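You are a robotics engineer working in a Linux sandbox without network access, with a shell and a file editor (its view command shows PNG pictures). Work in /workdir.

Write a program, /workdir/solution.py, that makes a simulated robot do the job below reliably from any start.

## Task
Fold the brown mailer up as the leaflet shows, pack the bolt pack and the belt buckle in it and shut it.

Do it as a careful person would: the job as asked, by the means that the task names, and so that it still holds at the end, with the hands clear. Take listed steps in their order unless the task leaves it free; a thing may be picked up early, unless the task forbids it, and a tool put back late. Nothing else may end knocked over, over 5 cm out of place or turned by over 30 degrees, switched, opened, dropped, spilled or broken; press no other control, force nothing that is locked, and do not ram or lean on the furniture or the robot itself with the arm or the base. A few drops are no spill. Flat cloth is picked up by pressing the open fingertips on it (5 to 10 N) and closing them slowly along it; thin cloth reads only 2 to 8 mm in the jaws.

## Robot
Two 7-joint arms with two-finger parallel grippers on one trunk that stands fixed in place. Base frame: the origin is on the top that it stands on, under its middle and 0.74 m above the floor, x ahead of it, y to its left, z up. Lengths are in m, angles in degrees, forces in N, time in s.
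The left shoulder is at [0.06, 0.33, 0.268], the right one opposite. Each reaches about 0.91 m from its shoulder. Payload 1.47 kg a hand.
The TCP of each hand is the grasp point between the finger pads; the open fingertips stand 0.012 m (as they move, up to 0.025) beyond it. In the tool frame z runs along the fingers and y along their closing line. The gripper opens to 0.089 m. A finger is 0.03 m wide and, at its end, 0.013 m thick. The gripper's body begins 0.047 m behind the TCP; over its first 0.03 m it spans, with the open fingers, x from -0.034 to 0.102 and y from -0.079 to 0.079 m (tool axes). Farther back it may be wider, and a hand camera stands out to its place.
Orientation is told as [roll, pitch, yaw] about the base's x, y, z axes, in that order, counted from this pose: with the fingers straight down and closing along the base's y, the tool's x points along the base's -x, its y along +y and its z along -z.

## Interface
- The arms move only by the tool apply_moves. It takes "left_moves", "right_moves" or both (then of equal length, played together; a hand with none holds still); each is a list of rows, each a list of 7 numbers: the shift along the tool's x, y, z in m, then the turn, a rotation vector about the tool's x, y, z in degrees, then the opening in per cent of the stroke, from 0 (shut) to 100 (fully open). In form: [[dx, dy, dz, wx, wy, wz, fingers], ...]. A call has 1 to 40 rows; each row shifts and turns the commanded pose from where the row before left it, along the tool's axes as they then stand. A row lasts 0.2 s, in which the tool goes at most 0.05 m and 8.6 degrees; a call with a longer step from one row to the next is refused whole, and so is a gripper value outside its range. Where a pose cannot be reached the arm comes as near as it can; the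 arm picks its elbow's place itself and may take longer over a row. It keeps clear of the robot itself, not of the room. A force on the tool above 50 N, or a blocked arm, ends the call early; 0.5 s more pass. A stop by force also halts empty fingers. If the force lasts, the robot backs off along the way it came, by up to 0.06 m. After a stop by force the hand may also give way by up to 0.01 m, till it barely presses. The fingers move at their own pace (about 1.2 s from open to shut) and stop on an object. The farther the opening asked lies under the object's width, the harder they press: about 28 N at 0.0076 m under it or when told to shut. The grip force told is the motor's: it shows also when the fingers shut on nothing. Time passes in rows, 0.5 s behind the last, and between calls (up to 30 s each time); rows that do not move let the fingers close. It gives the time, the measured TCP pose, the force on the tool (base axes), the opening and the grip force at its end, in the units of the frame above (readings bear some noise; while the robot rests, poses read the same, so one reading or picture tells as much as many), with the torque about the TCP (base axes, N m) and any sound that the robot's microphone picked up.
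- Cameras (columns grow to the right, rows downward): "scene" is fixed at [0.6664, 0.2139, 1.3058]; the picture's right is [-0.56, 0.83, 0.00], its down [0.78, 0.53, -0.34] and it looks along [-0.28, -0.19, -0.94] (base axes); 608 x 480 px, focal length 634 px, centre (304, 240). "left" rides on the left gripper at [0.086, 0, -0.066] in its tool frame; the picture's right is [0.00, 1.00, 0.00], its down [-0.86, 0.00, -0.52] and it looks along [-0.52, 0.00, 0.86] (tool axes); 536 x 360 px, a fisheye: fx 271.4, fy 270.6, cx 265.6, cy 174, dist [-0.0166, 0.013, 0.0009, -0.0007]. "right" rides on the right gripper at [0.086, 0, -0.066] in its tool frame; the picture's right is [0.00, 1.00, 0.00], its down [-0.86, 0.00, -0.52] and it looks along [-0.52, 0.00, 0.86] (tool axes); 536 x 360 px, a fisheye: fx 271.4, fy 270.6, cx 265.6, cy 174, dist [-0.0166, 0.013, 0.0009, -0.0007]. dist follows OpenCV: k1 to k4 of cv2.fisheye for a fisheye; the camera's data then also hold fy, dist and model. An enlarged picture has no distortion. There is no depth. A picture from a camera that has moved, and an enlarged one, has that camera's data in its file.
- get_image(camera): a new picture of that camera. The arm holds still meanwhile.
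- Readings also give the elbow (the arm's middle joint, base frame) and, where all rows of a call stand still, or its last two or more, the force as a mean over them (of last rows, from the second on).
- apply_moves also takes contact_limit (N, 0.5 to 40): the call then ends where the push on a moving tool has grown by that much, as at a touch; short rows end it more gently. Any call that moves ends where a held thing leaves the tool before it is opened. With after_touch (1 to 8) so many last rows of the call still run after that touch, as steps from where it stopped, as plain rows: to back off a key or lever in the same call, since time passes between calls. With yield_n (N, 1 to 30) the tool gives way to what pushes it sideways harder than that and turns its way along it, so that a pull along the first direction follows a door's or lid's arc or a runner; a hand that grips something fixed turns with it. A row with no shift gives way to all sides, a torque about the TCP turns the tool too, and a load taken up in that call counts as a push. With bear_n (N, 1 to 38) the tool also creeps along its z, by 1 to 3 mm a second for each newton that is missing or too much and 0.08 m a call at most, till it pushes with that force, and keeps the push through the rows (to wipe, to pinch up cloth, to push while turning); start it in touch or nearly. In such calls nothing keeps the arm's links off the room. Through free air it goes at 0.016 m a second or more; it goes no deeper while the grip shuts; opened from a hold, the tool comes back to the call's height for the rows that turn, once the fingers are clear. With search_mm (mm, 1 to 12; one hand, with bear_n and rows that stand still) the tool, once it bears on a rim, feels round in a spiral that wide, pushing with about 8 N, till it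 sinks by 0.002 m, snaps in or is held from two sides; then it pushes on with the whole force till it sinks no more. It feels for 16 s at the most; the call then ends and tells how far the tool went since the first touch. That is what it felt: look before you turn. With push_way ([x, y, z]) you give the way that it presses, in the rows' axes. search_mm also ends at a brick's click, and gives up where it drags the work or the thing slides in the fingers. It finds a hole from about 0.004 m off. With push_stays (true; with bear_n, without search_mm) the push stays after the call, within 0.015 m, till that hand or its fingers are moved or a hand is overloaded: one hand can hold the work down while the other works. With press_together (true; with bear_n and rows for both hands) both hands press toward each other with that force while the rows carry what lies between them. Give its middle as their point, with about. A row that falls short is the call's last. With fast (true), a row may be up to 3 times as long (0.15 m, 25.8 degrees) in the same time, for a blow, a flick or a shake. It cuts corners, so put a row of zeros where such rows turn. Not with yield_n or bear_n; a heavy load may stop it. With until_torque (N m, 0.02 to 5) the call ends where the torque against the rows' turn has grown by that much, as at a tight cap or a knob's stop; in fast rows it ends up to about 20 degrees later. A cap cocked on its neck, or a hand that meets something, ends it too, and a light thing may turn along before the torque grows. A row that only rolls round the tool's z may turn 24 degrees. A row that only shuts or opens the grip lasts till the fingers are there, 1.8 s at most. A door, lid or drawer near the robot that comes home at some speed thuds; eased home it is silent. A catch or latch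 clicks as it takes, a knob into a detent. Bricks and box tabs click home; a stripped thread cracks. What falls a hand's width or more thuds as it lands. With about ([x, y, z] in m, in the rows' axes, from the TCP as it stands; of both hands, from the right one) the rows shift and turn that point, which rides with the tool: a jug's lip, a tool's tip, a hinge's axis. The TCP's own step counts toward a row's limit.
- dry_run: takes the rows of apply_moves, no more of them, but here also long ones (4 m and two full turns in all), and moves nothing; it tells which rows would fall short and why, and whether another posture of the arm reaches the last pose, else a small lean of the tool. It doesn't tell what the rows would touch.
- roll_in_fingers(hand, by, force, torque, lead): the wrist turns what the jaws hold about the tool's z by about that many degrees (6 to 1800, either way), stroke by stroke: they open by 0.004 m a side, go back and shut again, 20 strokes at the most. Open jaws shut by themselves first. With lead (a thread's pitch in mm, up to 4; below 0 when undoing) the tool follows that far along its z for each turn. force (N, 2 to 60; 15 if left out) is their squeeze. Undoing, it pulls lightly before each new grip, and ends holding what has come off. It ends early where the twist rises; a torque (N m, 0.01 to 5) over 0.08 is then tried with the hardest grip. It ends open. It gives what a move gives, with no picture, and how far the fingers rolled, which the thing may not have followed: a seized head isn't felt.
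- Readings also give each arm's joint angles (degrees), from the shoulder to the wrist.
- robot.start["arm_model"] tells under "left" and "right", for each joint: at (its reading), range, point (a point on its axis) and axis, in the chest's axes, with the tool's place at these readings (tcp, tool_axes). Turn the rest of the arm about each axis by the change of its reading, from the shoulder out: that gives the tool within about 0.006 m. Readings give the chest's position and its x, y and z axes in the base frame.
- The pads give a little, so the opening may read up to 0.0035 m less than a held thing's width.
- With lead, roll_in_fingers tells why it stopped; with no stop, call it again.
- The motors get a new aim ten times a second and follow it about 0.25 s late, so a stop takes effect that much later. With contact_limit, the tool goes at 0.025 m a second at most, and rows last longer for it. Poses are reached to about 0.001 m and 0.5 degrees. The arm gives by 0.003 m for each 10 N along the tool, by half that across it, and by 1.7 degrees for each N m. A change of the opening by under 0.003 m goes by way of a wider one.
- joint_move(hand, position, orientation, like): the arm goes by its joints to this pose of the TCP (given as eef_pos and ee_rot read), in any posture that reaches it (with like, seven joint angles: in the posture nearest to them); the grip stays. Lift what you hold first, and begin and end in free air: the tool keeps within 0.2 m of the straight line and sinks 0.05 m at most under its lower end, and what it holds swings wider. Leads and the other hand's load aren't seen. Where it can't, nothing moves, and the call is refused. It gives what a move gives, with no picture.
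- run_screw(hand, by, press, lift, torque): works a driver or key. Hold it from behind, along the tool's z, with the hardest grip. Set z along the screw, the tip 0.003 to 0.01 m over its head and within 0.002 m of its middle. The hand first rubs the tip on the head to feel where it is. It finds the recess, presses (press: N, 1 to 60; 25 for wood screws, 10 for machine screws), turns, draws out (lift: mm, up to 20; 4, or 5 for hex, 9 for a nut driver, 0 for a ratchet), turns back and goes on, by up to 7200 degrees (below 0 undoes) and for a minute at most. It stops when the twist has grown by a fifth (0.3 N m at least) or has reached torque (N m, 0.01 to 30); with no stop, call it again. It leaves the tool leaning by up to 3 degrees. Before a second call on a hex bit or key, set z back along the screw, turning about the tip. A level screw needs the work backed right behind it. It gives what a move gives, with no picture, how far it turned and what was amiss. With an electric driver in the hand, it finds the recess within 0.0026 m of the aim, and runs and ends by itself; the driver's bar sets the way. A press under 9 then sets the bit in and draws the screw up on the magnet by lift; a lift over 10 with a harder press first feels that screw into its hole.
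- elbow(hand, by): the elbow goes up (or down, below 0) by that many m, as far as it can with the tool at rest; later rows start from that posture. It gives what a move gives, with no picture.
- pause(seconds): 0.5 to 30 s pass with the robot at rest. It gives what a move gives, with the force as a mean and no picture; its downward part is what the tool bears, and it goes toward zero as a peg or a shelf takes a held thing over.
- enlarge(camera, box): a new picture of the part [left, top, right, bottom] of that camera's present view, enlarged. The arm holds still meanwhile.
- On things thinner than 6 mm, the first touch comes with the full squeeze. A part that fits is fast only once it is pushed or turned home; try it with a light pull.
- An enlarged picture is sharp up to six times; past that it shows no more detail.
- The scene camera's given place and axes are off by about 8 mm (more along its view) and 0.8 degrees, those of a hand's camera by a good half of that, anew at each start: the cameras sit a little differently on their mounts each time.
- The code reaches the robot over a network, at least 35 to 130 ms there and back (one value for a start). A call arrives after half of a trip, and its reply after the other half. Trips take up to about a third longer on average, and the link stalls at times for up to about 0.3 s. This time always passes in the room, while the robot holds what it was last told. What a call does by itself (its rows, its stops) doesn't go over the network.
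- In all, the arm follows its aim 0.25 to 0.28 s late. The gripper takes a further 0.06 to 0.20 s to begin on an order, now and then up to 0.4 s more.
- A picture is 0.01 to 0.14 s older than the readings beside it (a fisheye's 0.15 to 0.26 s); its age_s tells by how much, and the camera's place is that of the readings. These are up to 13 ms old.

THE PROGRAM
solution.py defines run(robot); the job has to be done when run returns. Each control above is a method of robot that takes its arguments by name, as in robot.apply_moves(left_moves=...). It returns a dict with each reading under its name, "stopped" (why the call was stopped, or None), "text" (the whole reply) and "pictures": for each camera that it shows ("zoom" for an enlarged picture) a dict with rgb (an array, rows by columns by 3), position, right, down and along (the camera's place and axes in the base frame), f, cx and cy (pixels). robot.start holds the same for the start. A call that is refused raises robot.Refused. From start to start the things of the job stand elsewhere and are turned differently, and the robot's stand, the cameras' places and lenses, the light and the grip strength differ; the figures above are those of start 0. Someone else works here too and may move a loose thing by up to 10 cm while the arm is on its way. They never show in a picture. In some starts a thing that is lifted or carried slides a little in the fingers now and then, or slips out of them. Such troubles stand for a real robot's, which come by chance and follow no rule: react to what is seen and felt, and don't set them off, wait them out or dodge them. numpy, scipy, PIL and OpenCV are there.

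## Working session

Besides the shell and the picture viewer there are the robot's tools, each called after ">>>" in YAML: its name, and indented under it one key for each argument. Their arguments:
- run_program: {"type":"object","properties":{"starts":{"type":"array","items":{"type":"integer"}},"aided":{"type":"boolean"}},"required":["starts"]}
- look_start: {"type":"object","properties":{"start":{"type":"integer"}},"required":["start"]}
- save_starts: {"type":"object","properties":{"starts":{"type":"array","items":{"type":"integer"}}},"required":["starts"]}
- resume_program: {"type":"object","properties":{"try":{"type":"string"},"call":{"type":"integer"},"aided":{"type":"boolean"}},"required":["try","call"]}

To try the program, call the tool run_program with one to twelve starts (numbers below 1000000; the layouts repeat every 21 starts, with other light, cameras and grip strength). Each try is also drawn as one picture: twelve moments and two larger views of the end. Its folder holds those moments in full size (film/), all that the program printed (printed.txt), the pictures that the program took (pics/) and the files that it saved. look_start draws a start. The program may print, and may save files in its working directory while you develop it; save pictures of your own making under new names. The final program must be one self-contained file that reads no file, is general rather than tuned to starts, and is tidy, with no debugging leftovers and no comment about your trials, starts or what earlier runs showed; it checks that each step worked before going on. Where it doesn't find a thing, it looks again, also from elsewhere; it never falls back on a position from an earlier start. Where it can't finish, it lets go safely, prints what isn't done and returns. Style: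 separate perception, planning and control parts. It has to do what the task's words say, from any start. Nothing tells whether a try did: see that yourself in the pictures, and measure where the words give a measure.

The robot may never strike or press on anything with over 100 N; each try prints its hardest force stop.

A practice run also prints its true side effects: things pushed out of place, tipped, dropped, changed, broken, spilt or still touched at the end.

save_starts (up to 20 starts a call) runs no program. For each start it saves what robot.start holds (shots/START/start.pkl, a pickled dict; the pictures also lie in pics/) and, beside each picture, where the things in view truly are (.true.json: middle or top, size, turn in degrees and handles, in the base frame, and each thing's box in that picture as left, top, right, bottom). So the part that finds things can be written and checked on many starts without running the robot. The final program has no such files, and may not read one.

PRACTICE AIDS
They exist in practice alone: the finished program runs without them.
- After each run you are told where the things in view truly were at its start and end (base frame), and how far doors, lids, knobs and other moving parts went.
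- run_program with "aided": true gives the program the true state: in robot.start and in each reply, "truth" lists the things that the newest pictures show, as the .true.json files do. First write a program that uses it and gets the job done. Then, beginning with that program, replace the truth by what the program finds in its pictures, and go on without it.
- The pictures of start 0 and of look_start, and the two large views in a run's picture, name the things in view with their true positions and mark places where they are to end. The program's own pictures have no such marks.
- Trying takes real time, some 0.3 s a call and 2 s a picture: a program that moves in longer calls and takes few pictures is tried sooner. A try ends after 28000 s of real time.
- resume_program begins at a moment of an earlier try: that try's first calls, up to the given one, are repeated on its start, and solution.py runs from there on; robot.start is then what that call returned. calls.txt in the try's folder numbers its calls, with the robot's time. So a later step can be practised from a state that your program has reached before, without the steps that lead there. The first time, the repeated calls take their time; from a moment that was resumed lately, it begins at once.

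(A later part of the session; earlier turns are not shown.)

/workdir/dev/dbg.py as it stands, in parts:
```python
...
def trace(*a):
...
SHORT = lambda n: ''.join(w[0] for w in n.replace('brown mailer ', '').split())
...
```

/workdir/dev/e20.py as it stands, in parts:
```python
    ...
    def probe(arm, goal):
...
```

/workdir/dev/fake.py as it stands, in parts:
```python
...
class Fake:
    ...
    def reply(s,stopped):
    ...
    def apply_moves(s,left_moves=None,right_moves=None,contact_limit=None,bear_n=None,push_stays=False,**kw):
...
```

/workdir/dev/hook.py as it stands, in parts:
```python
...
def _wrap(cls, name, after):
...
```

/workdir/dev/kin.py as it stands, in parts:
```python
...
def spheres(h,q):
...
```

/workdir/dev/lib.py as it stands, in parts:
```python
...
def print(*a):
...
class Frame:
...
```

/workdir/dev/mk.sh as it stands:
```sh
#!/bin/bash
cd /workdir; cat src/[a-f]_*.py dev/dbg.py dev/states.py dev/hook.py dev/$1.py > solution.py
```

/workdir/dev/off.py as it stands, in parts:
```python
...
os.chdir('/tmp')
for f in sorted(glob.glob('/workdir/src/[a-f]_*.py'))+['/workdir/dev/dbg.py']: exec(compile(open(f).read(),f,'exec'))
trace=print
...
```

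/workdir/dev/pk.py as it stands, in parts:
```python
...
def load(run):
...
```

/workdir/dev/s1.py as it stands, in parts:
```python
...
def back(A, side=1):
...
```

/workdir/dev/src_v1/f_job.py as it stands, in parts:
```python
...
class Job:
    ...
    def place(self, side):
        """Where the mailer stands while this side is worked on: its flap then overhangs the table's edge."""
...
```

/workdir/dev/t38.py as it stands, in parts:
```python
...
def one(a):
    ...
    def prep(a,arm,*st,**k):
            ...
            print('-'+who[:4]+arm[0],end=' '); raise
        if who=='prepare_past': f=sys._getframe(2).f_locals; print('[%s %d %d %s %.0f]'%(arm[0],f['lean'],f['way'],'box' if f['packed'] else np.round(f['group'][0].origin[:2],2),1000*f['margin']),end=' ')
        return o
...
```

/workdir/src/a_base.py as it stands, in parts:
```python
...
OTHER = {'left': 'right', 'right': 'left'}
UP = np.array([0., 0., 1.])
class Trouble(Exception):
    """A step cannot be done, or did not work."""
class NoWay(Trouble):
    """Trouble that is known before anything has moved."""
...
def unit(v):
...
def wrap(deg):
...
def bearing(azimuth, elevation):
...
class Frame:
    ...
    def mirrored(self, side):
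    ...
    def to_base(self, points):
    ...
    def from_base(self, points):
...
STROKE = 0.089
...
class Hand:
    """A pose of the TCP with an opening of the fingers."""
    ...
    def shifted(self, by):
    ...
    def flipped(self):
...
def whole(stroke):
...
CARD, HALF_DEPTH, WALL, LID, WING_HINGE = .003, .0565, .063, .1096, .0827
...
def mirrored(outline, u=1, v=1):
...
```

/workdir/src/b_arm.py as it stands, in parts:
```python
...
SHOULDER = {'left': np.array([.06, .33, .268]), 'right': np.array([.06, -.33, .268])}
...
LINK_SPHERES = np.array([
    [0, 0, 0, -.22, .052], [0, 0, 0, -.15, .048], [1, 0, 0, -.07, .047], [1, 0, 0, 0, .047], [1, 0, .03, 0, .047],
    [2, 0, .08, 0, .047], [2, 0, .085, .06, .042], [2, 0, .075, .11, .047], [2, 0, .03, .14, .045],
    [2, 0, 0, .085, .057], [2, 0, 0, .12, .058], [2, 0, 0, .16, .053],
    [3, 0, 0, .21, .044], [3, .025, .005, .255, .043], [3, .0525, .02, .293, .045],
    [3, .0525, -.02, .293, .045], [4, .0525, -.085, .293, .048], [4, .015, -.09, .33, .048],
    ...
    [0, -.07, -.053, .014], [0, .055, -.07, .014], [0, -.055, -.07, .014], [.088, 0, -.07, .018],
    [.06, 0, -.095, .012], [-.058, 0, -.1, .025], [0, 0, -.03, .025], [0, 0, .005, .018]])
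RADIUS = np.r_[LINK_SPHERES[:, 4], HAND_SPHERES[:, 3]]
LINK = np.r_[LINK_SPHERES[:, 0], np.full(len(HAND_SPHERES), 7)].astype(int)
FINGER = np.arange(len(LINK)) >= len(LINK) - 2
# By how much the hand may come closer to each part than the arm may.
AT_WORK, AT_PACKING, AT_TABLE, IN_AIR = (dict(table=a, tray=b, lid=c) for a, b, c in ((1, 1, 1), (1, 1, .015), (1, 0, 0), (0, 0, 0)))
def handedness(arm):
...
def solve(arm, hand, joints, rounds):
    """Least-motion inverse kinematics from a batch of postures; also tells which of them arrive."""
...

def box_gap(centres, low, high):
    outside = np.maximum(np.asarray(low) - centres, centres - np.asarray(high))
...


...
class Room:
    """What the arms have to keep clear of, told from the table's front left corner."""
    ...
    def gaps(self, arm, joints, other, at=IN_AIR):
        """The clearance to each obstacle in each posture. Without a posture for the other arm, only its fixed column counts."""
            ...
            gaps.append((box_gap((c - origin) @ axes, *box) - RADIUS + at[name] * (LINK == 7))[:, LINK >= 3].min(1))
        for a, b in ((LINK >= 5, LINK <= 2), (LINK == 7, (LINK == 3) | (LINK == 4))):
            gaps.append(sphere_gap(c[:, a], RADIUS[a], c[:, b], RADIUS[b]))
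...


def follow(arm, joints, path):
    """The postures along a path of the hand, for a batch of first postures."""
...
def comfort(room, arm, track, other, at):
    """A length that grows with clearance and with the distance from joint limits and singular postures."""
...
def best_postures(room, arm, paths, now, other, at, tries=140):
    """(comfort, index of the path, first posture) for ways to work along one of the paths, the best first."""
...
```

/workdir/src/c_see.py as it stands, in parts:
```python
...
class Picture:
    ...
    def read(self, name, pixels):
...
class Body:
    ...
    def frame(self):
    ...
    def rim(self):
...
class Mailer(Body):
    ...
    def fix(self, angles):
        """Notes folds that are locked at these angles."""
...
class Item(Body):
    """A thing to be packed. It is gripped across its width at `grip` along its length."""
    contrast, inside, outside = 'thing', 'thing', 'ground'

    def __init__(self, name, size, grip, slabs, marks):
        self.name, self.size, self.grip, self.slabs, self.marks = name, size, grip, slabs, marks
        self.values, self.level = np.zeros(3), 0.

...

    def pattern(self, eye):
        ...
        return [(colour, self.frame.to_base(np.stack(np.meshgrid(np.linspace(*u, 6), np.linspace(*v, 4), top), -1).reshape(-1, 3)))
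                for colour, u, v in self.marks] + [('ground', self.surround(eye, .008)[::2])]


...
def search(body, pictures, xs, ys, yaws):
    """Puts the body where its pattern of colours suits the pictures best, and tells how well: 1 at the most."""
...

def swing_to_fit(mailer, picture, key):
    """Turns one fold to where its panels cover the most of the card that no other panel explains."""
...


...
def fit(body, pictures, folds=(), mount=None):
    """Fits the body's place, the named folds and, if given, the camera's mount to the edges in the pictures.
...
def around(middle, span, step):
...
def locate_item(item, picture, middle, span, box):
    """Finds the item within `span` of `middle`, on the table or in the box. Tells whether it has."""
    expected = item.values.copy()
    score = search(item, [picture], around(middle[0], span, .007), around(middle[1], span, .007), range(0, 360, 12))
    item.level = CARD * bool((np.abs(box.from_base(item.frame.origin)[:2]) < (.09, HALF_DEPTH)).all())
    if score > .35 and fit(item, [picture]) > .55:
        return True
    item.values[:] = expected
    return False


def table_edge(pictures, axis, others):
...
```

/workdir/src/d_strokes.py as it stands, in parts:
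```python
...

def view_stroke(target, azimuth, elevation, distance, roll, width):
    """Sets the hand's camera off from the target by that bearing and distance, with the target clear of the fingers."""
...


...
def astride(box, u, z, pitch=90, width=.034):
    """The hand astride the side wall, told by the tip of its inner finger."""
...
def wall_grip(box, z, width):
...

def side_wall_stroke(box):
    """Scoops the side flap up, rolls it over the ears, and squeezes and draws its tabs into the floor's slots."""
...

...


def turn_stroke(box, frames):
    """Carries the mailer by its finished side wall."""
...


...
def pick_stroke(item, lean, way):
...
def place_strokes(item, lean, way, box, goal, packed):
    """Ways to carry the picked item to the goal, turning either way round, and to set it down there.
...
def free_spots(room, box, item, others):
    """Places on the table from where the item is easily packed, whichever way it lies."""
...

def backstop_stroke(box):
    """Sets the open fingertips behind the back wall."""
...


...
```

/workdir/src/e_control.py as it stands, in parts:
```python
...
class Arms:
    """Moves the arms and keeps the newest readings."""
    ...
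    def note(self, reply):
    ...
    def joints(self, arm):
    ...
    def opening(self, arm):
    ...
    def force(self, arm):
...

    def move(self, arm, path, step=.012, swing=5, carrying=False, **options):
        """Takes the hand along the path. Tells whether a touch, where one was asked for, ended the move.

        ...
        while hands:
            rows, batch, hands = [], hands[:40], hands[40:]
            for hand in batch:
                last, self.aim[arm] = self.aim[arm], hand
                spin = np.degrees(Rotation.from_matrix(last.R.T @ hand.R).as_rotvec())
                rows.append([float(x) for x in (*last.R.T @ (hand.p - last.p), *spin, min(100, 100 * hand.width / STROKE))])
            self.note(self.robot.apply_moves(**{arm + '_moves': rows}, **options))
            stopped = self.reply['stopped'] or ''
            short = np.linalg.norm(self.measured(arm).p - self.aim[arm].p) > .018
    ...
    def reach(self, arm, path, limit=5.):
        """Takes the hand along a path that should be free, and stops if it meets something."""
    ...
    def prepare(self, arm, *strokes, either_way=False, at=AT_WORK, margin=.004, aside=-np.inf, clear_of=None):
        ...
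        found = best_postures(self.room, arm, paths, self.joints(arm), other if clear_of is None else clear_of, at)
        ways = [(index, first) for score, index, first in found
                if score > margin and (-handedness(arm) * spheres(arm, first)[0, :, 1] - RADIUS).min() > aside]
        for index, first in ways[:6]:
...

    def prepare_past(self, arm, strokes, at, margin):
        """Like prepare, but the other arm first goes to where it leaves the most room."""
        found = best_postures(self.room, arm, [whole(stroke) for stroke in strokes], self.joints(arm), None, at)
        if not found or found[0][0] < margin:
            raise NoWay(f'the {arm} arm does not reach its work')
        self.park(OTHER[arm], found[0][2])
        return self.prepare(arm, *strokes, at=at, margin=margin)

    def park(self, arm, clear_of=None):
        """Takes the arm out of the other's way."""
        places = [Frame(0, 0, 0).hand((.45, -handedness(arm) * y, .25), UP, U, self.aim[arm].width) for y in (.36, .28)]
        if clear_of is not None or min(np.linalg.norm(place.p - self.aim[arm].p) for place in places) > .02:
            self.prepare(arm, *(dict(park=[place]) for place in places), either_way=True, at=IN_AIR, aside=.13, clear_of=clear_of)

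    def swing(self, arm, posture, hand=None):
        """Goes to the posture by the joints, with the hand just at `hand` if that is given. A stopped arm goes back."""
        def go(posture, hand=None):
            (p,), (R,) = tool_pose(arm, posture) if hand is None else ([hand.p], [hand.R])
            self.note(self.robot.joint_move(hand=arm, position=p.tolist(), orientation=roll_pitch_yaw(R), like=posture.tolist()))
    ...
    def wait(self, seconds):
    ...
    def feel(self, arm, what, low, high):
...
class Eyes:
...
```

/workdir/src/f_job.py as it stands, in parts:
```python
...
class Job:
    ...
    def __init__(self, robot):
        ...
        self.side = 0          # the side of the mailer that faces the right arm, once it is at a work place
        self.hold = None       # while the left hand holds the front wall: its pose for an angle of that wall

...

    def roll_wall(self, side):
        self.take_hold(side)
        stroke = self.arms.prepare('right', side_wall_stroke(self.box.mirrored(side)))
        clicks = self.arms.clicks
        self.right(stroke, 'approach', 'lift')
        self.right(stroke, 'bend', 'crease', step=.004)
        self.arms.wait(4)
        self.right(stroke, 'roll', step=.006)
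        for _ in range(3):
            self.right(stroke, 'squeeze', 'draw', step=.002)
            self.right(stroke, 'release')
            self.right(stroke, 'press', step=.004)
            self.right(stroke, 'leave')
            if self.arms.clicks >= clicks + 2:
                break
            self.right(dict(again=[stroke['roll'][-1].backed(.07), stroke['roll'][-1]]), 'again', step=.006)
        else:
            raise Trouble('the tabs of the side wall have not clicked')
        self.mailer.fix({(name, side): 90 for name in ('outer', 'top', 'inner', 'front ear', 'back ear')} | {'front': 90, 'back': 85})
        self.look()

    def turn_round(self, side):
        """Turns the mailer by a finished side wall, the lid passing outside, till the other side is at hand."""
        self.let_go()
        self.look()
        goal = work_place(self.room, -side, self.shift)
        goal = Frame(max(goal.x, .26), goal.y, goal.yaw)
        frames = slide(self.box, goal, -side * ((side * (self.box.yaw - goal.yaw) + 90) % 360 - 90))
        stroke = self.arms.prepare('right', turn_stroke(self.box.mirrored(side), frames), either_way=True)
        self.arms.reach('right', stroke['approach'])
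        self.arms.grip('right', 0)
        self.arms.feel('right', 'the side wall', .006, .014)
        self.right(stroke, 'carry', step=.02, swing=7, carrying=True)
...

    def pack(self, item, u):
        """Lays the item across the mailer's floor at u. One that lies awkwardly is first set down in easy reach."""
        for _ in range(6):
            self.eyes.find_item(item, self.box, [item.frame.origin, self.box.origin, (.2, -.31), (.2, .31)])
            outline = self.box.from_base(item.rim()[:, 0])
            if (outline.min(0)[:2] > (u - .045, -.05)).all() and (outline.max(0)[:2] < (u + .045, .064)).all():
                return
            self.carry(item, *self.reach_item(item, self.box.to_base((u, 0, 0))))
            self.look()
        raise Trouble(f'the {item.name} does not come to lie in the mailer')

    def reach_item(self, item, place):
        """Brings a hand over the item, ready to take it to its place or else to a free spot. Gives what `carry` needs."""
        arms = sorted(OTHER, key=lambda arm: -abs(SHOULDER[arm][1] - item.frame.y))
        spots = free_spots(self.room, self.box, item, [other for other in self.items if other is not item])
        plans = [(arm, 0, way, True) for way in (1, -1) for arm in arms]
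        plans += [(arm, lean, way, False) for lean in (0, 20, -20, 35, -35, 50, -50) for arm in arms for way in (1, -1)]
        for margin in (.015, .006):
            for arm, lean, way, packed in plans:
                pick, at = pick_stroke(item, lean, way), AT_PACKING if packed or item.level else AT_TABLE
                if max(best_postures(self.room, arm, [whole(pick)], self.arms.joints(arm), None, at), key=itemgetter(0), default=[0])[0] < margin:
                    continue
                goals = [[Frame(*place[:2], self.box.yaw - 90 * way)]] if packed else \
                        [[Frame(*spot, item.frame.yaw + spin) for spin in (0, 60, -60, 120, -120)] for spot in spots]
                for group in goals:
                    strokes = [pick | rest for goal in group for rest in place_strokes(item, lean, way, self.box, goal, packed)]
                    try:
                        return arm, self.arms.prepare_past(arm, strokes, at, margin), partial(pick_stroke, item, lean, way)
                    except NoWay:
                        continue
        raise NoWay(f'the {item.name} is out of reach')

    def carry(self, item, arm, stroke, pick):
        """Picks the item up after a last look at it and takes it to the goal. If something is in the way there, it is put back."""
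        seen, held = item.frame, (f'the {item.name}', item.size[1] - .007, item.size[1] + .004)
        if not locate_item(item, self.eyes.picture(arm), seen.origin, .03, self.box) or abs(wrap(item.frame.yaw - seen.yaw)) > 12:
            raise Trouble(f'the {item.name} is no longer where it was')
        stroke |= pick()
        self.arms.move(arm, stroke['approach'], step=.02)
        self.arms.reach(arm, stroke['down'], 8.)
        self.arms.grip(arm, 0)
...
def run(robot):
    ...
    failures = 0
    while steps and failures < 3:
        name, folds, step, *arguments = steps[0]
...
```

```bash
cd /workdir && export OMP_NUM_THREADS=1 OPENBLAS_NUM_THREADS=1 && cat > dev/t50.py <<'EOF'
exec(open('/workdir/dev/off.py').read())
D=pickle.load(open('/workdir/runs/053_start14/probe.pkl','rb')); print(len(D)); out=[]
for i,d in enumerate(D):
    if not d['hit']: continue
    n=int(d['hit'][0]); P=[Hand(p,R,0) for p,R in d['path']]; q=d['q']
    for h in P[:n+1]: q,ok=solve(d['arm'],h,q,8)
    h=P[n]; c=spheres(d['arm'],q)[0]; r=np.hypot(c[:,0]-.06,c[:,1]-.33)-RADIUS; m=(LINK>=5)&(c[:,2]<.33)
    k=np.where(m,r,9).argmin(); toward=unit(np.r_[.06-h.p[0],.33-h.p[1],0])@h.R
    g=Room(.37,.54).gaps(d['arm'],q,d['other'],AT_TABLE)[:,0]
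    out.append((d['arm'],d['hit'],h,q))
    if i%3==0: print(d['arm'][0],d['hit'][1][-14:],d['hit'][2],'tcp r%.3f z%.3f'%(np.hypot(h.p[0]-.06,h.p[1]-.33),h.p[2]),'toward',toward.round(2),'s%d r%.3f z%.2f'%(k-len(LINK_SPHERES),r[k],c[k,2]),'gaps',g[-3:].round(3),'J4 %.0f'%q[0,3])
pickle.dump([(a,h,H.p,H.R,q) for a,h,H,q in out],open('/tmp/bound.pkl','wb'))
EOF
python dev/t50.py
```

```text
168
r e robot's body 0.003 tcp r0.140 z0.082 toward [ 0.98 -0.17  0.06] s7 r0.067 z0.13 gaps [0.264 0.17  0.019] J4 63
r e robot's body 0.005 tcp r0.144 z0.071 toward [ 0.99 -0.14  0.03] s7 r0.065 z0.12 gaps [0.261 0.175 0.017] J4 67
r  the other arm 0.006 tcp r0.205 z0.107 toward [ 0.43 -0.9   0.01] s4 r0.131 z0.16 gaps [0.179 0.226 0.029] J4 128
r  the other arm 0.006 tcp r0.205 z0.106 toward [ 0.42 -0.91  0.01] s4 r0.132 z0.16 gaps [0.179 0.226 0.03 ] J4 128
r e robot's body 0.006 tcp r0.120 z0.075 toward [ 0.23 -0.89  0.4 ] s4 r0.066 z0.15 gaps [0.203 0.228 0.025] J4 113
r e robot's body 0.003 tcp r0.127 z0.081 toward [-0.17 -0.9   0.41] s4 r0.072 z0.16 gaps [0.223 0.227 0.033] J4 102
r  the other arm 0.006 tcp r0.147 z0.083 toward [0.97 0.08 0.22] s7 r0.059 z0.17 gaps [0.155 0.227 0.017] J4 125
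r  the other arm 0.006 tcp r0.150 z0.079 toward [0.93 0.31 0.19] s7 r0.065 z0.17 gaps [0.153 0.227 0.024] J4 126
r  the other arm 0.005 tcp r0.165 z0.098 toward [-0.7   0.71  0.09] s3 r0.109 z0.17 gaps [0.253 0.202 0.021] J4 80
r  the other arm 0.005 tcp r0.164 z0.097 toward [-0.71  0.7   0.08] s3 r0.110 z0.17 gaps [0.252 0.203 0.02 ] J4 82
r  the other arm 0.004 tcp r0.122 z0.074 toward [-0.88  0.46  0.09] s9 r0.056 z0.18 gaps [0.183 0.213 0.003] J4 115
r  the other arm 0.005 tcp r0.124 z0.070 toward [-0.86  0.51  0.08] s9 r0.057 z0.18 gaps [0.183 0.213 0.003] J4 115
r  the other arm 0.006 tcp r0.167 z0.098 toward [0.87 0.47 0.16] s7 r0.087 z0.19 gaps [0.164 0.225 0.03 ] J4 121
r  the other arm 0.005 tcp r0.162 z0.094 toward [0.87 0.46 0.17] s7 r0.082 z0.18 gaps [0.167 0.225 0.026] J4 120
r e robot's body 0.006 tcp r0.085 z0.066 toward [-0.92 -0.17  0.34] s9 r0.045 z0.18 gaps [0.186 0.225 0.001] J4 116
r  the other arm 0.004 tcp r0.118 z0.067 toward [-0.89  0.41  0.22] s9 r0.064 z0.18 gaps [0.177 0.226 0.019] J4 119
r e robot's body 0.004 tcp r0.118 z0.071 toward [-0.51 -0.82  0.26] s4 r0.079 z0.12 gaps [0.203 0.227 0.023] J4 112
r e robot's body 0.006 tcp r0.112 z0.066 toward [-0.52 -0.81  0.27] s4 r0.076 z0.12 gaps [0.207 0.227 0.021] J4 111
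r e robot's body 0.006 tcp r0.105 z0.081 toward [-0.79 -0.24  0.56] s11 r0.084 z0.08 gaps [0.206 0.228 0.036] J4 111
r e robot's body 0.005 tcp r0.111 z0.069 toward [-0.74 -0.37  0.57] s11 r0.090 z0.06 gaps [0.199 0.228 0.04 ] J4 115
r e robot's body 0.004 tcp r0.116 z0.081 toward [-0.56 -0.57  0.61] s11 r0.095 z0.08 gaps [0.193 0.227 0.047] J4 117
r e robot's body 0.005 tcp r0.119 z0.062 toward [-0.39 -0.67  0.63] s4 r0.095 z0.14 gaps [0.186 0.227 0.046] J4 120
r  the other arm 0.006 tcp r0.166 z0.093 toward [0.23 0.97 0.11] s3 r0.092 z0.15 gaps [0.223 0.224 0.01 ] J4 104
r  the other arm 0.004 tcp r0.173 z0.091 toward [0.13 0.99 0.11] s3 r0.097 z0.15 gaps [0.215 0.225 0.014] J4 109
r e robot's body 0.006 tcp r0.114 z0.063 toward [ 0.09 -0.86  0.51] s4 r0.069 z0.14 gaps [0.189 0.228 0.025] J4 120
r e robot's body 0.007 tcp r0.107 z0.074 toward [ 0.43 -0.82  0.36] s4 r0.055 z0.15 gaps [0.184 0.228 0.015] J4 122
r  the other arm 0.006 tcp r0.171 z0.090 toward [-0.29  0.96  0.02] s3 r0.096 z0.14 gaps [0.175 0.226 0.01 ] J4 124
r  the other arm 0.004 tcp r0.176 z0.089 toward [-0.31  0.95  0.03] s3 r0.102 z0.14 gaps [0.171 0.226 0.015] J4 125
l e robot's body 0.005 tcp r0.111 z0.067 toward [-0.47 -0.84  0.26] s4 r0.083 z0.09 gaps [0.034 0.185 0.375] J4 169
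l e robot's body 0.004 tcp r0.117 z0.062 toward [-0.56 -0.74  0.38] s11 r0.097 z0.06 gaps [0.044 0.189 0.382] J4 166
l e robot's body 0.006 tcp r0.116 z0.079 toward [-0.65 -0.75  0.11] s4 r0.060 z0.15 gaps [0.018 0.171 0.267] J4 161
l e robot's body 0.006 tcp r0.113 z0.056 toward [-0.92 -0.39 -0.04] s9 r0.051 z0.14 gaps [0.006 0.183 0.319] J4 169
l e robot's body 0.006 tcp r0.100 z0.067 toward [0.93 0.34 0.11] s7 r0.060 z0.11 gaps [0.013 0.152 0.271] J4 157
l e robot's body 0.005 tcp r0.109 z0.056 toward [0.87 0.45 0.22] s3 r0.076 z0.14 gaps [0.031 0.15  0.256] J4 153
l e robot's body 0.004 tcp r0.120 z0.064 toward [-0.75 -0.65  0.09] s9 r0.060 z0.17 gaps [0.016 0.131 0.343] J4 171
l e robot's body 0.006 tcp r0.120 z0.076 toward [-0.75 -0.66  0.09] s9 r0.060 z0.19 gaps [0.014 0.127 0.335] J4 170
l e robot's body 0.006 tcp r0.106 z0.057 toward [-0.83  0.51  0.23] s3 r0.070 z0.14 gaps [0.025 0.156 0.4  ] J4 155
l e robot's body 0.006 tcp r0.121 z0.067 toward [-0.62  0.68  0.39] s3 r0.080 z0.15 gaps [0.038 0.148 0.4  ] J4 148
l e robot's body 0.005 tcp r0.123 z0.059 toward [0.54 0.74 0.4 ] s7 r0.088 z0.17 gaps [0.045 0.147 0.401] J4 148
l e robot's body 0.005 tcp r0.119 z0.076 toward [0.64 0.6  0.47] s7 r0.080 z0.18 gaps [0.034 0.142 0.404] J4 147
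l e robot's body 0.006 tcp r0.119 z0.078 toward [0.62 0.77 0.17] s3 r0.061 z0.15 gaps [0.021 0.16  0.301] J4 158
l e robot's body 0.006 tcp r0.118 z0.085 toward [0.72 0.69 0.1 ] s3 r0.063 z0.16 gaps [0.025 0.162 0.321] J4 159
l e robot's body 0.005 tcp r0.125 z0.069 toward [ 0.78 -0.62 -0.06] s4 r0.065 z0.14 gaps [0.021 0.21  0.391] J4 180
l e robot's body 0.006 tcp r0.141 z0.078 toward [ 0.83 -0.55 -0.13] s-7 r0.057 z0.33 gaps [0.024 0.208 0.383] J4 181
l e robot's body 0.006 tcp r0.147 z0.077 toward [ 0.85 -0.52 -0.  ] s7 r0.069 z0.15 gaps [0.025 0.172 0.321] J4 165
l e robot's body 0.006 tcp r0.151 z0.078 toward [ 0.89 -0.46 -0.  ] s7 r0.067 z0.15 gaps [0.023 0.173 0.31 ] J4 164
l e robot's body 0.006 tcp r0.113 z0.075 toward [0.72 0.69 0.08] s7 r0.061 z0.15 gaps [0.021 0.166 0.401] J4 168
l e robot's body 0.006 tcp r0.117 z0.079 toward [0.73 0.68 0.09] s7 r0.061 z0.16 gaps [0.023 0.164 0.401] J4 167
l e robot's body 0.004 tcp r0.129 z0.068 toward [-0.47 -0.81  0.36] s4 r0.087 z0.14 gaps [0.04  0.194 0.304] J4 174
l e robot's body 0.006 tcp r0.124 z0.072 toward [-0.18 -0.93  0.31] s4 r0.066 z0.14 gaps [0.021 0.187 0.296] J4 175
l e robot's body 0.006 tcp r0.113 z0.068 toward [ 0.95 -0.27  0.18] s7 r0.066 z0.12 gaps [0.018 0.187 0.321] J4 171
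l e robot's body 0.005 tcp r0.118 z0.062 toward [ 0.96 -0.25  0.16] s7 r0.066 z0.11 gaps [0.019 0.189 0.324] J4 170
l e robot's body 0.005 tcp r0.131 z0.083 toward [ 0.22 -0.96  0.17] s4 r0.060 z0.15 gaps [0.018 0.188 0.263] J4 179
l e robot's body 0.006 tcp r0.134 z0.075 toward [ 0.11 -0.98  0.19] s4 r0.062 z0.14 gaps [0.017 0.192 0.254] J4 179
l e robot's body 0.005 tcp r0.098 z0.061 toward [ 0.85 -0.29  0.44] s11 r0.078 z0.06 gaps [0.026 0.182 0.281] J4 163
l e robot's body 0.006 tcp r0.101 z0.077 toward [ 0.96 -0.11  0.25] s7 r0.062 z0.13 gaps [0.015 0.173 0.285] J4 166
```

```bash
cd /workdir && export OMP_NUM_THREADS=1 OPENBLAS_NUM_THREADS=1 && cat > dev/t51.py <<'EOF'
exec(open('/workdir/dev/off.py').read())
from scipy.optimize import least_squares
B=[b for b in pickle.load(open('/tmp/bound.pkl','rb')) if 'body' in b[1][1]]
P=np.array([b[2] for b in B]); R=np.array([b[3] for b in B]); sh=np.array([float(b[1][2]) for b in B]); print(len(B))
def gap(x,show=False):
    top,fy,fz,fr,ky,kz,kr,cx,cz,cr,br,sq=x
    S=np.array([[0,fy,fz,fr],[0,-fy,fz,fr],[0,ky,kz,kr],[0,-ky,kz,kr],[cx,0,cz,cr],[0,0,-.115,br],[0,0,-.075,br],[-.058,0,-.1,sq]])
    c=P[:,None]+np.einsum('nij,kj->nki',R,S[:,:3])
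    dr=np.hypot(c[...,0]-.06,c[...,1]-.33); dz=np.maximum(c[...,2]-top,0)
    g=np.hypot(dr,dz)-.063-S[:,3]
    if show: print(np.bincount(g.argmin(1),minlength=8))
    return g.min(1)+sh-.005
x0=np.array([.1,.05,0,.016,.07,-.053,.014,.088,-.07,.018,.04,.025]); W=np.array([.05]+[.01]*11)
r=least_squares(lambda x:np.r_[gap(x)/.003,(x-x0)/W],x0,loss='soft_l1'); print(r.x.round(3)); g=gap(r.x,1); print(np.percentile(g*1000,[0,5,25,50,75,95,100]).round(1))
print(np.percentile(gap(x0,1)*1000,[0,5,25,50,75,95,100]).round(1))
EOF
python dev/t51.py
```

```text
122
[ 0.13   0.031  0.004  0.032  0.073 -0.056  0.013  0.087 -0.08   0.026  0.04   0.014]
[24 52  2 15 26  0  0  3]
[-13.9 -10.4  -3.1   0.2   3.1   6.7  12.1]
[25 60  0  7 23  0  2  5]
[-10.3  -7.    3.4   8.2  13.   18.3  31.4]
```

```bash
cd /workdir && export OMP_NUM_THREADS=1 OPENBLAS_NUM_THREADS=1 && cat > dev/t51.py <<'EOF'
exec(open('/workdir/dev/off.py').read())
from scipy.optimize import least_squares
B=[b for b in pickle.load(open('/tmp/bound.pkl','rb')) if 'body' in b[1][1]]
P=np.array([b[2] for b in B]); R=np.array([b[3] for b in B]); sh=np.array([float(b[1][2]) for b in B]); print(len(B))
def gap(x,show=False):
    top,fy,fz,fr,ky,kz,kr,cx,cz,cr,br,sq,hx,hy,rr,fx=x
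    S=np.array([[fx,fy,fz,fr],[fx,-fy,fz,fr],[-fx,fy,fz,fr],[-fx,-fy,fz,fr],[0,ky,kz,kr],[0,-ky,kz,kr],[cx,0,cz,cr],[0,0,-.115,br],[0,0,-.075,br],[-.058,0,-.1,sq]])
    c=P[:,None]+np.einsum('nij,kj->nki',R,S[:,:3])
    g=box_gap(c,(.06-hx,.33-hy,-1),(.06+hx,.33+hy,top))-rr-S[:,3]
    if show: print(np.bincount(g.argmin(1),minlength=8))
    return g.min(1)+sh-.005
for h in (0.001,.03,.055):
    x0=np.array([.1,.05,0,.016,.07,-.053,.014,.088,-.07,.018,.04,.025,h,h,.063-h,.003]); W=np.array([.05]+[.01]*11+[.05,.05,.05,.01])
    r=least_squares(lambda x:np.r_[gap(x)/.003,(x-x0)/W],x0,loss='soft_l1'); print(r.x.round(3),r.cost); g=gap(r.x,1); print(np.percentile(g*1000,[0,5,25,50,75,95,100]).round(1))
EOF
python dev/t51.py
```

```text
122
[ 0.132  0.036  0.016  0.019  0.072 -0.058  0.01   0.083 -0.078  0.023  0.04   0.02   0.016  0.     0.051  0.011] 33.8285929920371
[18 16  7 38  0 14 25  0  0  4]
[-9.2 -3.1 -1.3 -0.1  1.2  5.3 16.9]
[ 0.132  0.036  0.016  0.019  0.072 -0.058  0.011  0.083 -0.078  0.024  0.04   0.02   0.017  0.001  0.05   0.011] 34.00903095064825
[18 16  7 38  0 14 25  0  0  4]
[-9.2 -3.1 -1.3 -0.   1.2  5.3 16.8]
[ 0.132  0.036  0.016  0.02   0.072 -0.058  0.011  0.083 -0.078  0.024  0.04   0.021  0.017  0.001  0.05   0.011] 34.79769134716314
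[18 16  7 38  0 14 25  0  0  4]
[-9.2 -3.1 -1.3 -0.   1.2  5.3 16.8]
```

```bash
cd /workdir && cp -r src dev/src_v4
python - <<'EOF'
def sub(f,a,b,n=1):
    s=open('/workdir/src/'+f).read(); assert s.count(a)>=1,(f,a); open('/workdir/src/'+f,'w').write(s.replace(a,b) if n==0 else s.replace(a,b,n))
s=open('/workdir/src/d_strokes.py').read()
i=s.index('def side_wall_stroke'); j=s.index('def turn_stroke')
s=s[:i]+'''def side_wall_stroke(box, bent):
    """Scoops the side flap up, rolls it over the ears, and squeezes and draws its tabs into the floor's slots.

    A flap that is bent already is taken from above. The fingertip slides only under a light load, or it would curl."""
    def scoop(angle, pitch, width=0., reach=.112):
        u, _, z = np.array([.0933, 0, CARD / 2]) + reach * bearing(0, angle) + .01 * bearing(0, angle - 90)
        return astride(box, u, z, pitch, width)

    def path(*points):
        return [astride(box, *p) for p in points]
    if bent:
        start = dict(approach=path((.14, .15, 50, .085), (.085, .078, 50, .085)),
                     lift=path((.036, .09, 50, .085), *np.linspace((.036, .09, 50, .085), (.077, .074, 60, .028), 12)))
    else:
        start = dict(approach=path((.26, .08, 42, 0), (.25, -.025, 42, 0), (.207, -.025, 42, 0)),
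                     lift=[scoop(a, 42) for a in range(0, 61, 10)] + [scoop(75, 45, .034, .1), scoop(90, 55, .034, .082)]
                     + path((.092, .079, 62), (.083, .073, 65, .028)))
    return dict(**start, crease=path((.079, .066, 65, .022), (.081, .06, 65, .018)),
                ease=path((.081, .069, 62, .022), (.077, .073, 56, .028)),
                roll=path((.072, .071, 55, .034), (.068, .067, 55, .04), (.065, .058, 58, .04), (.063, .046, 68, .038),
                          (.063, .032, 85), (.064, .022)),
                squeeze=path((.072, .022, 90, .025), (.078, .024, 90, .019)) + [wall_grip(box, .029, .009), wall_grip(box, .033, .002)],
                draw=[wall_grip(box, .018, .002)],
                release=[wall_grip(box, .022, .002), wall_grip(box, .022, .03), wall_grip(box, .085, .03)],
                press=path((.086, .085, 90, 0), (.086, .07, 90, 0), (.086, .055, 90, 0)),
                leave=path((.086, .1, 90, 0)))


'''+s[j:]
s=s.replace('''def backstop_stroke(box):''','''def shove_strokes(room, box, item, others):
    """Groups of ways to push an item that cannot be gripped, with the shut fingers; those towards a free spot come first."""
    def stroke(azimuth, back, camera):
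        along = bearing(azimuth, 0)
        behind = ((item.frame.origin - item.rim()[:, 0]) @ along).max()
        first, last = (Frame(0, 0, 0).hand(item.frame.origin + (by - behind) * along + .009 * UP, back, camera) for by in (-.022, SHOVE))
        return dict(approach=[first.shifted(.09 * UP)], down=[first], push=[last], leave=[last.shifted(.09 * UP - .01 * along)])

    def distance_left(azimuth):
        return cdist([item.values[:2] + SHOVE * bearing(azimuth, 0)[:2]], spots).min()
    spots = free_spots(room, box, item, others)
    azimuths = [a for a in item.frame.yaw + np.arange(0, 360, 30) if distance_left(a) < cdist([item.values[:2]], spots).min()]
    return [[stroke(a, back, bearing(a + spin, 0)) for back in (UP, bearing(a, 55), bearing(a - 70, 55), bearing(a + 70, 55))
             for spin in (0, 90, 180, 270)] for a in sorted(azimuths, key=distance_left)]


def backstop_stroke(box):''').replace("SHOVE * bearing",".07 * bearing").replace("(-.022, SHOVE)","(-.022, .07)")
open('/workdir/src/d_strokes.py','w').write(s)

sub('b_arm.py',"[0, 0, -.03, .025], [0, 0, .005, .018]])","[0, 0, -.03, .025], [0, 0, .005, .018],\n    [0, .038, .014, .022], [0, -.038, .014, .022]])")
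sub('b_arm.py',"len(LINK) - 2","len(LINK) - 4")
sub('b_arm.py',"""        for a, b in ((LINK >= 5, LINK <= 2)""","""        gaps += [(box_gap(c, (.044, y, -1), (.076, y, .132)) - .051 - RADIUS)[:, LINK == 7].min(1) for y in (.33, -.33)]    # the arms' feet
        for a, b in ((LINK >= 5, LINK <= 2)""")

sub('c_see.py','''    expected = item.values.copy()
    score = search(item, [picture], around(middle[0], span, .007), around(middle[1], span, .007), range(0, 360, 12))
    item.level = CARD * bool((np.abs(box.from_base(item.frame.origin)[:2]) < (.09, HALF_DEPTH)).all())
    if score > .35 and fit(item, [picture]) > .55:
        return True
    item.values[:] = expected
    return False
''','''    expected = item.values.copy()
    for item.upturned in (False, True):
        score = search(item, [picture], around(middle[0], span, .007), around(middle[1], span, .007), range(0, 360, 12))
        item.level = CARD * bool((np.abs(box.from_base(item.frame.origin)[:2]) < (.09, HALF_DEPTH)).all())
        if score > (.75 if item.upturned else .45) and fit(item, [picture]) > (.65 if item.upturned else .45):
            return True
    item.values[:] = expected
    return False
''')
sub('c_see.py',"self.values, self.level = np.zeros(3), 0.","self.values, self.level, self.upturned = np.zeros(3), 0., False")
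sub('c_see.py',"for colour, u, v in self.marks] +","for colour, u, v in self.marks[:1 if self.upturned else 2]] +")
sub('c_see.py','''"""A thing to be packed. It is gripped across its width at `grip` along its length."""''','''"""A thing to be packed. It is gripped across its width at `grip` along its length; its second mark is on its top alone."""''')

sub('e_control.py','''            rows, batch, hands = [], hands[:40], hands[40:]
            for hand in batch:
                last, self.aim[arm] = self.aim[arm], hand
                spin = np.degrees(Rotation.from_matrix(last.R.T @ hand.R).as_rotvec())
                rows.append([float(x) for x in (*last.R.T @ (hand.p - last.p), *spin, min(100, 100 * hand.width / STROKE))])
            self.note(self.robot.apply_moves(**{arm + '_moves': rows}, **options))
''','''            batch, hands = hands[:40], hands[40:]
            self.note(self.robot.apply_moves(**self.rows(arm, batch), **options))
            self.aim[arm] = batch[-1]
''')
sub('e_control.py','''    def move(self, arm, path''','''    def rows(self, arm, path):
        rows = []
        for last, hand in zip([self.aim[arm]] + path, path):
            spin = np.degrees(Rotation.from_matrix(last.R.T @ hand.R).as_rotvec())
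            rows.append([float(x) for x in (*last.R.T @ (hand.p - last.p), *spin, min(100, 100 * hand.width / STROKE))])
        return {arm + '_moves': rows}

    def gets_through(self, arm, stroke):
        """Asks the robot itself, and moves nothing."""
        return 'short' not in self.robot.dry_run(**self.rows(arm, whole(stroke)))['text']

    def move(self, arm, path''')
s=open('/workdir/src/e_control.py').read()
i=s.index('    def prepare_past'); j=s.index('    def swing')
s=s[:i]+'''    def prepare_past(self, arm, strokes, at, margin):
        """Like prepare, but the other arm first goes to where it leaves the most room."""
        paths, other = [whole(stroke) for stroke in strokes], OTHER[arm]
        for score, index, first in best_postures(self.room, arm, paths, self.joints(arm), None, at)[:1]:
            places = [[hand] for place in parking(other, 0.) for hand in (place, place.flipped())]
            parked = [q for _, _, q in best_postures(self.room, other, places, self.joints(other), first, IN_AIR) if outwards(other, q) > .13]
            if score > margin and parked and comfort(self.room, arm, follow(arm, first, paths[index])[0], parked[0], at)[0] > margin:
                self.park(other, first)
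                return self.prepare(arm, *strokes, at=at, margin=margin)
        raise NoWay(f'the {arm} arm does not reach its work')

    def park(self, arm, clear_of=None):
        """Takes the arm out of the other's way."""
        places = parking(arm, self.aim[arm].width)
        if clear_of is not None or min(np.linalg.norm(place.p - self.aim[arm].p) for place in places) > .02:
            self.prepare(arm, *(dict(park=[place]) for place in places), either_way=True, at=IN_AIR, aside=.13, clear_of=clear_of)

'''+s[j:]
s=s.replace('''        ways = [(index, first) for score, index, first in found
                if score > margin and (-handedness(arm) * spheres(arm, first)[0, :, 1] - RADIUS).min() > aside]''','''        ways = [(index, first) for score, index, first in found if score > margin and outwards(arm, first) > aside]''')
open('/workdir/src/e_control.py','w').write(s)
sub('b_arm.py','''def box_gap(''','''def outwards(arm, joints):
    """How far all of the arm is out on its own side of the trunk."""
    return (-handedness(arm) * spheres(arm, joints)[0, :, 1] - RADIUS).min()


def box_gap(''')
sub('d_strokes.py','''def view_stroke(''','''def parking(arm, width):
    return [Frame(0, 0, 0).hand((.45, -handedness(arm) * y, .25), UP, U, width) for y in (.36, .28)]


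def view_stroke(''')

s=open('/workdir/src/f_job.py').read()
i=s.index('    def roll_wall'); j=s.index('    def turn_round')
s=s[:i]+'''    def roll_wall(self, side):
        self.take_hold(side)
        stroke = self.arms.prepare('right', side_wall_stroke(self.box.mirrored(side), side in self.clicks_before))
        clicks = self.clicks_before.setdefault(side, self.arms.clicks)
        self.mailer['outer', side], self.mailer['top', side], self.mailer['inner', side] = 55, 60, 40
        self.right(stroke, 'approach', 'lift')
        for _ in range(3):
            self.right(stroke, 'crease', step=.004)
            self.arms.wait(4)
            self.right(stroke, 'ease', 'roll', step=.006)
            if self.arms.opening('right') < .039 and self.arms.force('right')[2] < 9:
                break
            self.arms.move('right', stroke['roll'][::-1] + stroke['ease'][-1:], step=.006)
        else:
            raise Trouble('the side wall does not roll in')
        self.right(stroke, 'squeeze', step=.002)
        self.arms.feel('right', 'the rolled side wall', .006, .013)
        self.right(stroke, 'draw', step=.002)
        self.right(stroke, 'release')
        for shift in (0, .002, -.002):
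            press, leave = ([hand.shifted(self.box.axes @ (side * shift, 0, 0)) for hand in stroke[name]] for name in ('press', 'leave'))
            self.arms.move('right', press, step=.004)
            seated = self.arms.force('right')[2] > 15
            self.arms.move('right', leave)
            if seated:
                break
        if self.arms.clicks < clicks + 2:
            raise Trouble('the tabs of the side wall have not clicked')
        self.mailer.fix({(name, side): 90 for name in ('outer', 'top', 'inner', 'front ear', 'back ear')} | {'front': 90, 'back': 85})
        self.look()

'''+s[j:]
s=s.replace('''        self.hold = None  ''','''        self.clicks_before = {}    # for each side wall that has been begun
        self.hold = None  ''',1)
i=s.index('    def pack('); j=s.index('        self.arms.move(arm, stroke[\'approach\'], step=.02)\n        self.arms.reach(arm, stroke[\'down\'], 8.)')
s=s[:i]+'''    def pack(self, item, u):
        """Lays the item across the mailer's floor at u. One that lies awkwardly is first brought into easy reach."""
        others = [other for other in self.items if other is not item]
        for _ in range(6):
            self.eyes.find_item(item, self.box, [item.frame.origin, self.box.origin, (.2, -.31), (.2, .31)])
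            outline = self.box.from_base(item.rim()[:, 0])
            if (outline.min(0)[:2] > (u - .045, -.05)).all() and (outline.max(0)[:2] < (u + .045, .064)).all():
                return
            for arm, stroke, pick in self.hover(item, self.box.to_base((u, 0, 0)), free_spots(self.room, self.box, item, others)):
                seen = item.frame
                if not locate_item(item, self.eyes.picture(arm), seen.origin, .03, self.box) or abs(wrap(item.frame.yaw - seen.yaw)) > 12:
                    raise Trouble(f'the {item.name} is no longer where it was')
                if self.arms.gets_through(arm, stroke | pick()):
                    self.carry(item, arm, stroke | pick())
                    break
            else:
                self.shove(item, others)
            self.look()
        raise Trouble(f'the {item.name} does not come to lie in the mailer')

    def hover(self, item, place, spots):
        """Brings a hand over the item in one way after another, each with a stroke to its place or else to a free spot."""
        arms = sorted(OTHER, key=lambda arm: -abs(SHOULDER[arm][1] - item.frame.y))
        plans = [(arm, 0, way, True) for way in (1, -1) for arm in arms]
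        plans += [(arm, lean, way, False) for lean in (0, 20, -20, 35, -35, 50, -50) for arm in arms for way in (1, -1)]
        for margin in (.015, .006):
            for arm, lean, way, packed in list(plans):
                pick, at = pick_stroke(item, lean, way), AT_PACKING if packed or item.level else AT_TABLE
                if max(best_postures(self.room, arm, [whole(pick)], self.arms.joints(arm), None, at), key=itemgetter(0), default=[0])[0] < margin:
                    continue
                goals = [[Frame(*place[:2], self.box.yaw - 90 * way)]] if packed else \\
                        [[Frame(*spot, item.frame.yaw + spin) for spin in (0, 60, -60, 120, -120)] for spot in spots]
                for group in goals:
                    strokes = [pick | rest for goal in group for rest in place_strokes(item, lean, way, self.box, goal, packed)]
                    try:
                        stroke = self.arms.prepare_past(arm, strokes, at, margin)
                    except NoWay:
                        continue
                    plans.remove((arm, lean, way, packed))
                    yield arm, stroke, partial(pick_stroke, item, lean, way)
                    break

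    def shove(self, item, others):
        for strokes in shove_strokes(self.room, self.box, item, others):
            for arm in OTHER:
                try:
                    stroke = self.arms.prepare_past(arm, strokes, AT_TABLE, .006)
                except NoWay:
                    continue
                if self.arms.gets_through(arm, stroke):
                    self.arms.reach(arm, stroke['down'])
                    self.arms.move(arm, stroke['push'], step=.005, contact_limit=6.)
                    self.arms.move(arm, [self.arms.aim[arm].shifted(stroke['leave'][0].p - stroke['push'][0].p)])
                    item.values[:2] += .7 * (stroke['push'][0].p - stroke['down'][0].p)[:2]
                    return self.arms.park(arm)
        raise NoWay(f'the {item.name} is out of reach')

    def carry(self, item, arm, stroke):
        """Picks the item up and takes it to the goal. If something is in the way there, it is put back."""
        held = f'the {item.name}', item.size[1] - .007, item.size[1] + .004
'''+s[j:]
s=s.replace("failures < 3","failures < 4")
open('/workdir/src/f_job.py','w').write(s)
EOF
sed -n 1,200p dev/t37.py; cat dev/t19.py
```

```text
# map of direct packing feasibility
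exec(open("/workdir/dev/off.py").read()); exec(open("/workdir/dev/fake.py").read()); import time
from multiprocessing import Pool
def setup(xe,ye,shift,s=14):
    R=Fake(s,physics=False); job=Job(R); job.arms.room=Room(xe,ye); job.shift=shift; job.side=1; M=job.mailer
    M.put(work_place(job.room,1,shift))
    for k in PANELS:
        if k!='floor': M[k]=90
    M['back'],M['lid'],M['tuck'],M['wing',1],M['wing',-1]=84,-38,62,0,103; job.mind(); return job
def direct(job,item,u):
    out=[]
    for arm in OTHER:
        best=-1
        for way in (1,-1):
            goal=Frame(*job.box.to_base((u,0,0))[:2],job.box.yaw-90*way)
            st=[pick_stroke(item,0,way)|r for r in place_strokes(item,0,way,job.box,goal,True)]
            f=best_postures(job.room,arm,[whole(s) for s in st],job.arms.joints(arm),None,AT_PACKING,tries=60)
            best=max([best]+[c for c,_,_ in f])
            if best>.02: break
        out.append(best)
    return out
def cell(a):
    x,y=a; item=job.items[K]; n=0
    for yaw in range(0,360 if K else 180,60 if K else 45):
        item.put(Frame(x,y,yaw)); n+=max(direct(job,item,(.03,-.031)[K]))>.012
    return n
if __name__=='__main__':
    xe,ye,shift,K=eval(sys.argv[1]); job=setup(xe,ye,shift)
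    xs=np.arange(.16,xe-.04,.04); ys=np.arange(-.3,.27,.05)
    G=np.array(Pool(2).map(cell,[(x,y) for x in xs for y in ys])).reshape(len(xs),-1)
    print('y   ',' '.join('%4.0f'%(100*y) for y in ys))
    for x,g in zip(xs,G): print('%.2f'%x,' '.join('%3d%s'%(n,'*' if box_gap(job.box.from_base((x,y,0)),(-.1,-.06,-1),(.1,.2,1))<.1 else ' ') for n,y in zip(g,ys)))
# kinematic dry run of the whole job on saved starts
exec(open("/workdir/dev/off.py").read()); exec(open("/workdir/dev/fake.py").read()); import time,io,contextlib
from multiprocessing import Pool
def one(s):
    global table_edge,fit,search,locate_mailer,locate_item,best_postures
    R=Fake(s,physics=False); r=start(s); T={n:truth(r,n) for n in('brown mailer','bolt pack','belt buckle')}; buf=io.StringIO(); seen=set(); t0=time.time(); low={}
    for n in T:
        if T[n] is None: T[n]={'centre':[.2,.38 if 'buck' in n else -.25],'yaw':30}
    def put(b,n):
        if n not in seen: b.put(Frame(*T[n]['centre'][:2],T[n]['yaw'])); seen.add(n)
        return True
    table_edge=lambda p,a,o:CORNER[s%21][a]; fit=lambda *a,**k:1; search=lambda m,*a:put(m,'brown mailer'); locate_mailer=lambda *a:True; locate_item=lambda it,*a:put(it,it.name)
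    Eyes.picture=lambda e,a:None; Arms.feel=lambda *a:None; Arms.opening=lambda a,h:max(.003,a.reply[h+'_gripper_width']) if a.reply[h+'_gripper_width']<.03 else .03
    _am=R.apply_moves
    def am(**k):
        o=_am(**k); o['text']='heard: click, click'
        if k.get('contact_limit')==2.: o['stopped']='changed by as much'
        return o
    R.apply_moves=am
    def prep(a,arm,*st,**k):
        who=sys._getframe(1).f_code.co_name
        q0=a.joints(arm); t1=time.time()
        try: o=_prep(a,arm,*st,**k)
        except NoWay:
            print('-'+who[:6]+arm[0]+'%.0f'%(time.time()-t1),end=' ')
            if who=='park': print(np.round(q0))
            if who not in('pictures','prepare_past','drag','park'): why(a.room,arm,sum(st[0].values(),[]),a.joints(arm),a.joints(OTHER[arm]))
            raise
        c=comfort(a.room,arm,follow(arm,a.joints(arm),sum(o.values(),[]))[0],a.joints(OTHER[arm]),k.get('at',AT_WORK))[0]
        if os.environ.get('V') and arm[0] in os.environ['V']: print('\n',who,arm[0],np.round(q0),'->',np.round(a.joints(arm)),'%.0f %.1fs'%(1000*c,time.time()-t1),end='')
        if c<.015: print('%s:%s=%.0f'%(who,arm[0],1000*c),end=' ')
        if who=='prepare_past': f=sys._getframe(2).f_locals; print('PICK',arm[0],f['lean'],f['way'],'box' if f['packed'] else 'spot',end=' ')
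        if who=='drag': print('drag',sys._getframe(1).f_locals['u'],end=' ')
        if who=='take_hold' and not low: low[1]=1; print('shift',sys._getframe(1).f_locals['self'].shift,sys._getframe(1).f_locals['self'].bulge,end=' ')
        return o
    Arms.prepare=prep
    with contextlib.redirect_stdout(buf): run(R)
    return '%d t=%.0f cpu=%.0f gap=%.3f '%(s,R.t,time.time()-t0,R.mingap)+buf.getvalue().strip()[:3000 if os.environ.get('V') else 700]
if __name__=='__main__':
    for o in Pool(2,maxtasksperchild=1).imap(one,eval(sys.argv[1])): print(o,flush=True)
```

```bash
cd /workdir && export OMP_NUM_THREADS=1 OPENBLAS_NUM_THREADS=1 && cat >> dev/fake.py <<'EOF'
Fake.dry_run = lambda s, **k: {'text': 'every row is in reach'}
EOF
python - <<'EOF'
for f in ('t19','t38'):
    s=open(f'/workdir/dev/{f}.py').read()
    s=s.replace("f=sys._getframe(2).f_locals; print('PICK',arm[0],f['lean'],f['way'],'box' if f['packed'] else 'spot',end=' ')","f=sys._getframe(2).f_locals; print(*(('PICK',arm[0],f['lean'],f['way'],'box' if f['packed'] else 'spot') if 'lean' in f else ('SHOVE',arm[0])),end=' ')")
    s=s.replace("f=sys._getframe(2).f_locals; print('[%s %d %d %s %.0f]'%(arm[0],f['lean'],f['way'],'box' if f['packed'] else np.round(f['group'][0].origin[:2],2),1000*f['margin']),end=' ')","f=sys._getframe(2).f_locals; print('[%s %d %d %s %.0f]'%(arm[0],f['lean'],f['way'],'box' if f['packed'] else np.round(f['group'][0].origin[:2],2),1000*f['margin']) if 'lean' in f else '[SHOVE %s]'%arm[0],end=' ')")
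    open(f'/workdir/dev/{f}.py','w').write(s)
EOF
(time python dev/t19.py "[3,7,6,11,17,1]") 2>&1 | cut -c1-600
```

```text
3 t=648 cpu=32 gap=0.009 drag:r=12 drag -0.125 shift 0 (0.06, -0.02) take_hold:l=10 take_hold:l=13 PICK r 0 1 box SHOVE r PICK r 0 1 box The mailer is folded, packed and shut.
7 t=646 cpu=27 gap=0.006 -picturr0 -picturr0 -picturr0 -picturr0 drag -0.125 shift 0 (0.06, -0.02) PICK l 0 1 box prepare_past:r=6 PICK r 20 1 spot PICK r 0 1 box The mailer is folded, packed and shut.
6 t=681 cpu=41 gap=0.009 -picturr0 -picturr0 -picturr0 -picturr0 -picturr0 -dragr0 -dragr0 drag 0 -dragr0 drag 0.125 drag 0 shift 0 (0.06, -0.02) take_hold:l=10 take_hold:l=13 PICK r -20 1 spot PICK l 0 1 box SHOVE r PICK r 0 1 box The mailer is folded, packed and shut.
11 t=680 cpu=44 gap=0.013 drag -0.125 shift 0 (0.06, -0.02) prepare_past:l=10 SHOVE l PICK r -20 1 spot PICK l 0 1 box PICK r 0 1 spot PICK r 0 1 box The mailer is folded, packed and shut.
17 t=642 cpu=31 gap=0.020 drag -0.125 shift 0.04 (0.06, -0.02) PICK l 0 1 box PICK r 0 1 spot PICK r 0 1 box The mailer is folded, packed and shut.
1 t=666 cpu=40 gap=0.009 -picturr0 -picturr0 -picturr0 -picturr0 -dragr0 drag 0.125 drag 0 shift 0 (0.06, -0.02) take_hold:l=10 take_hold:l=13 PICK l -20 1 spot PICK l 0 1 box PICK r -20 1 spot PICK r 0 1 box The mailer is folded, packed and shut.

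real	1m56.255s
user	3m30.409s
sys	0m3.442s
```

```bash
cd /workdir && cat >> dev/hook.py <<'EOF'
def _through(self, arm, stroke):
    text = self.robot.dry_run(**self.rows(arm, whole(stroke)))['text']
    if 'short' in text: trace('   DRY', len(whole(stroke)), text[:260])
    return 'short' not in text
Arms.gets_through = _through
def _short(self, a, k, out):
    for l in self.reply['text'].splitlines():
        if 'out of reach' in l: trace('   SHORT', l[:200])
_wrap(Arms, 'note', _short)
EOF
dev/mk.sh e0
```

```text
(no output)
```

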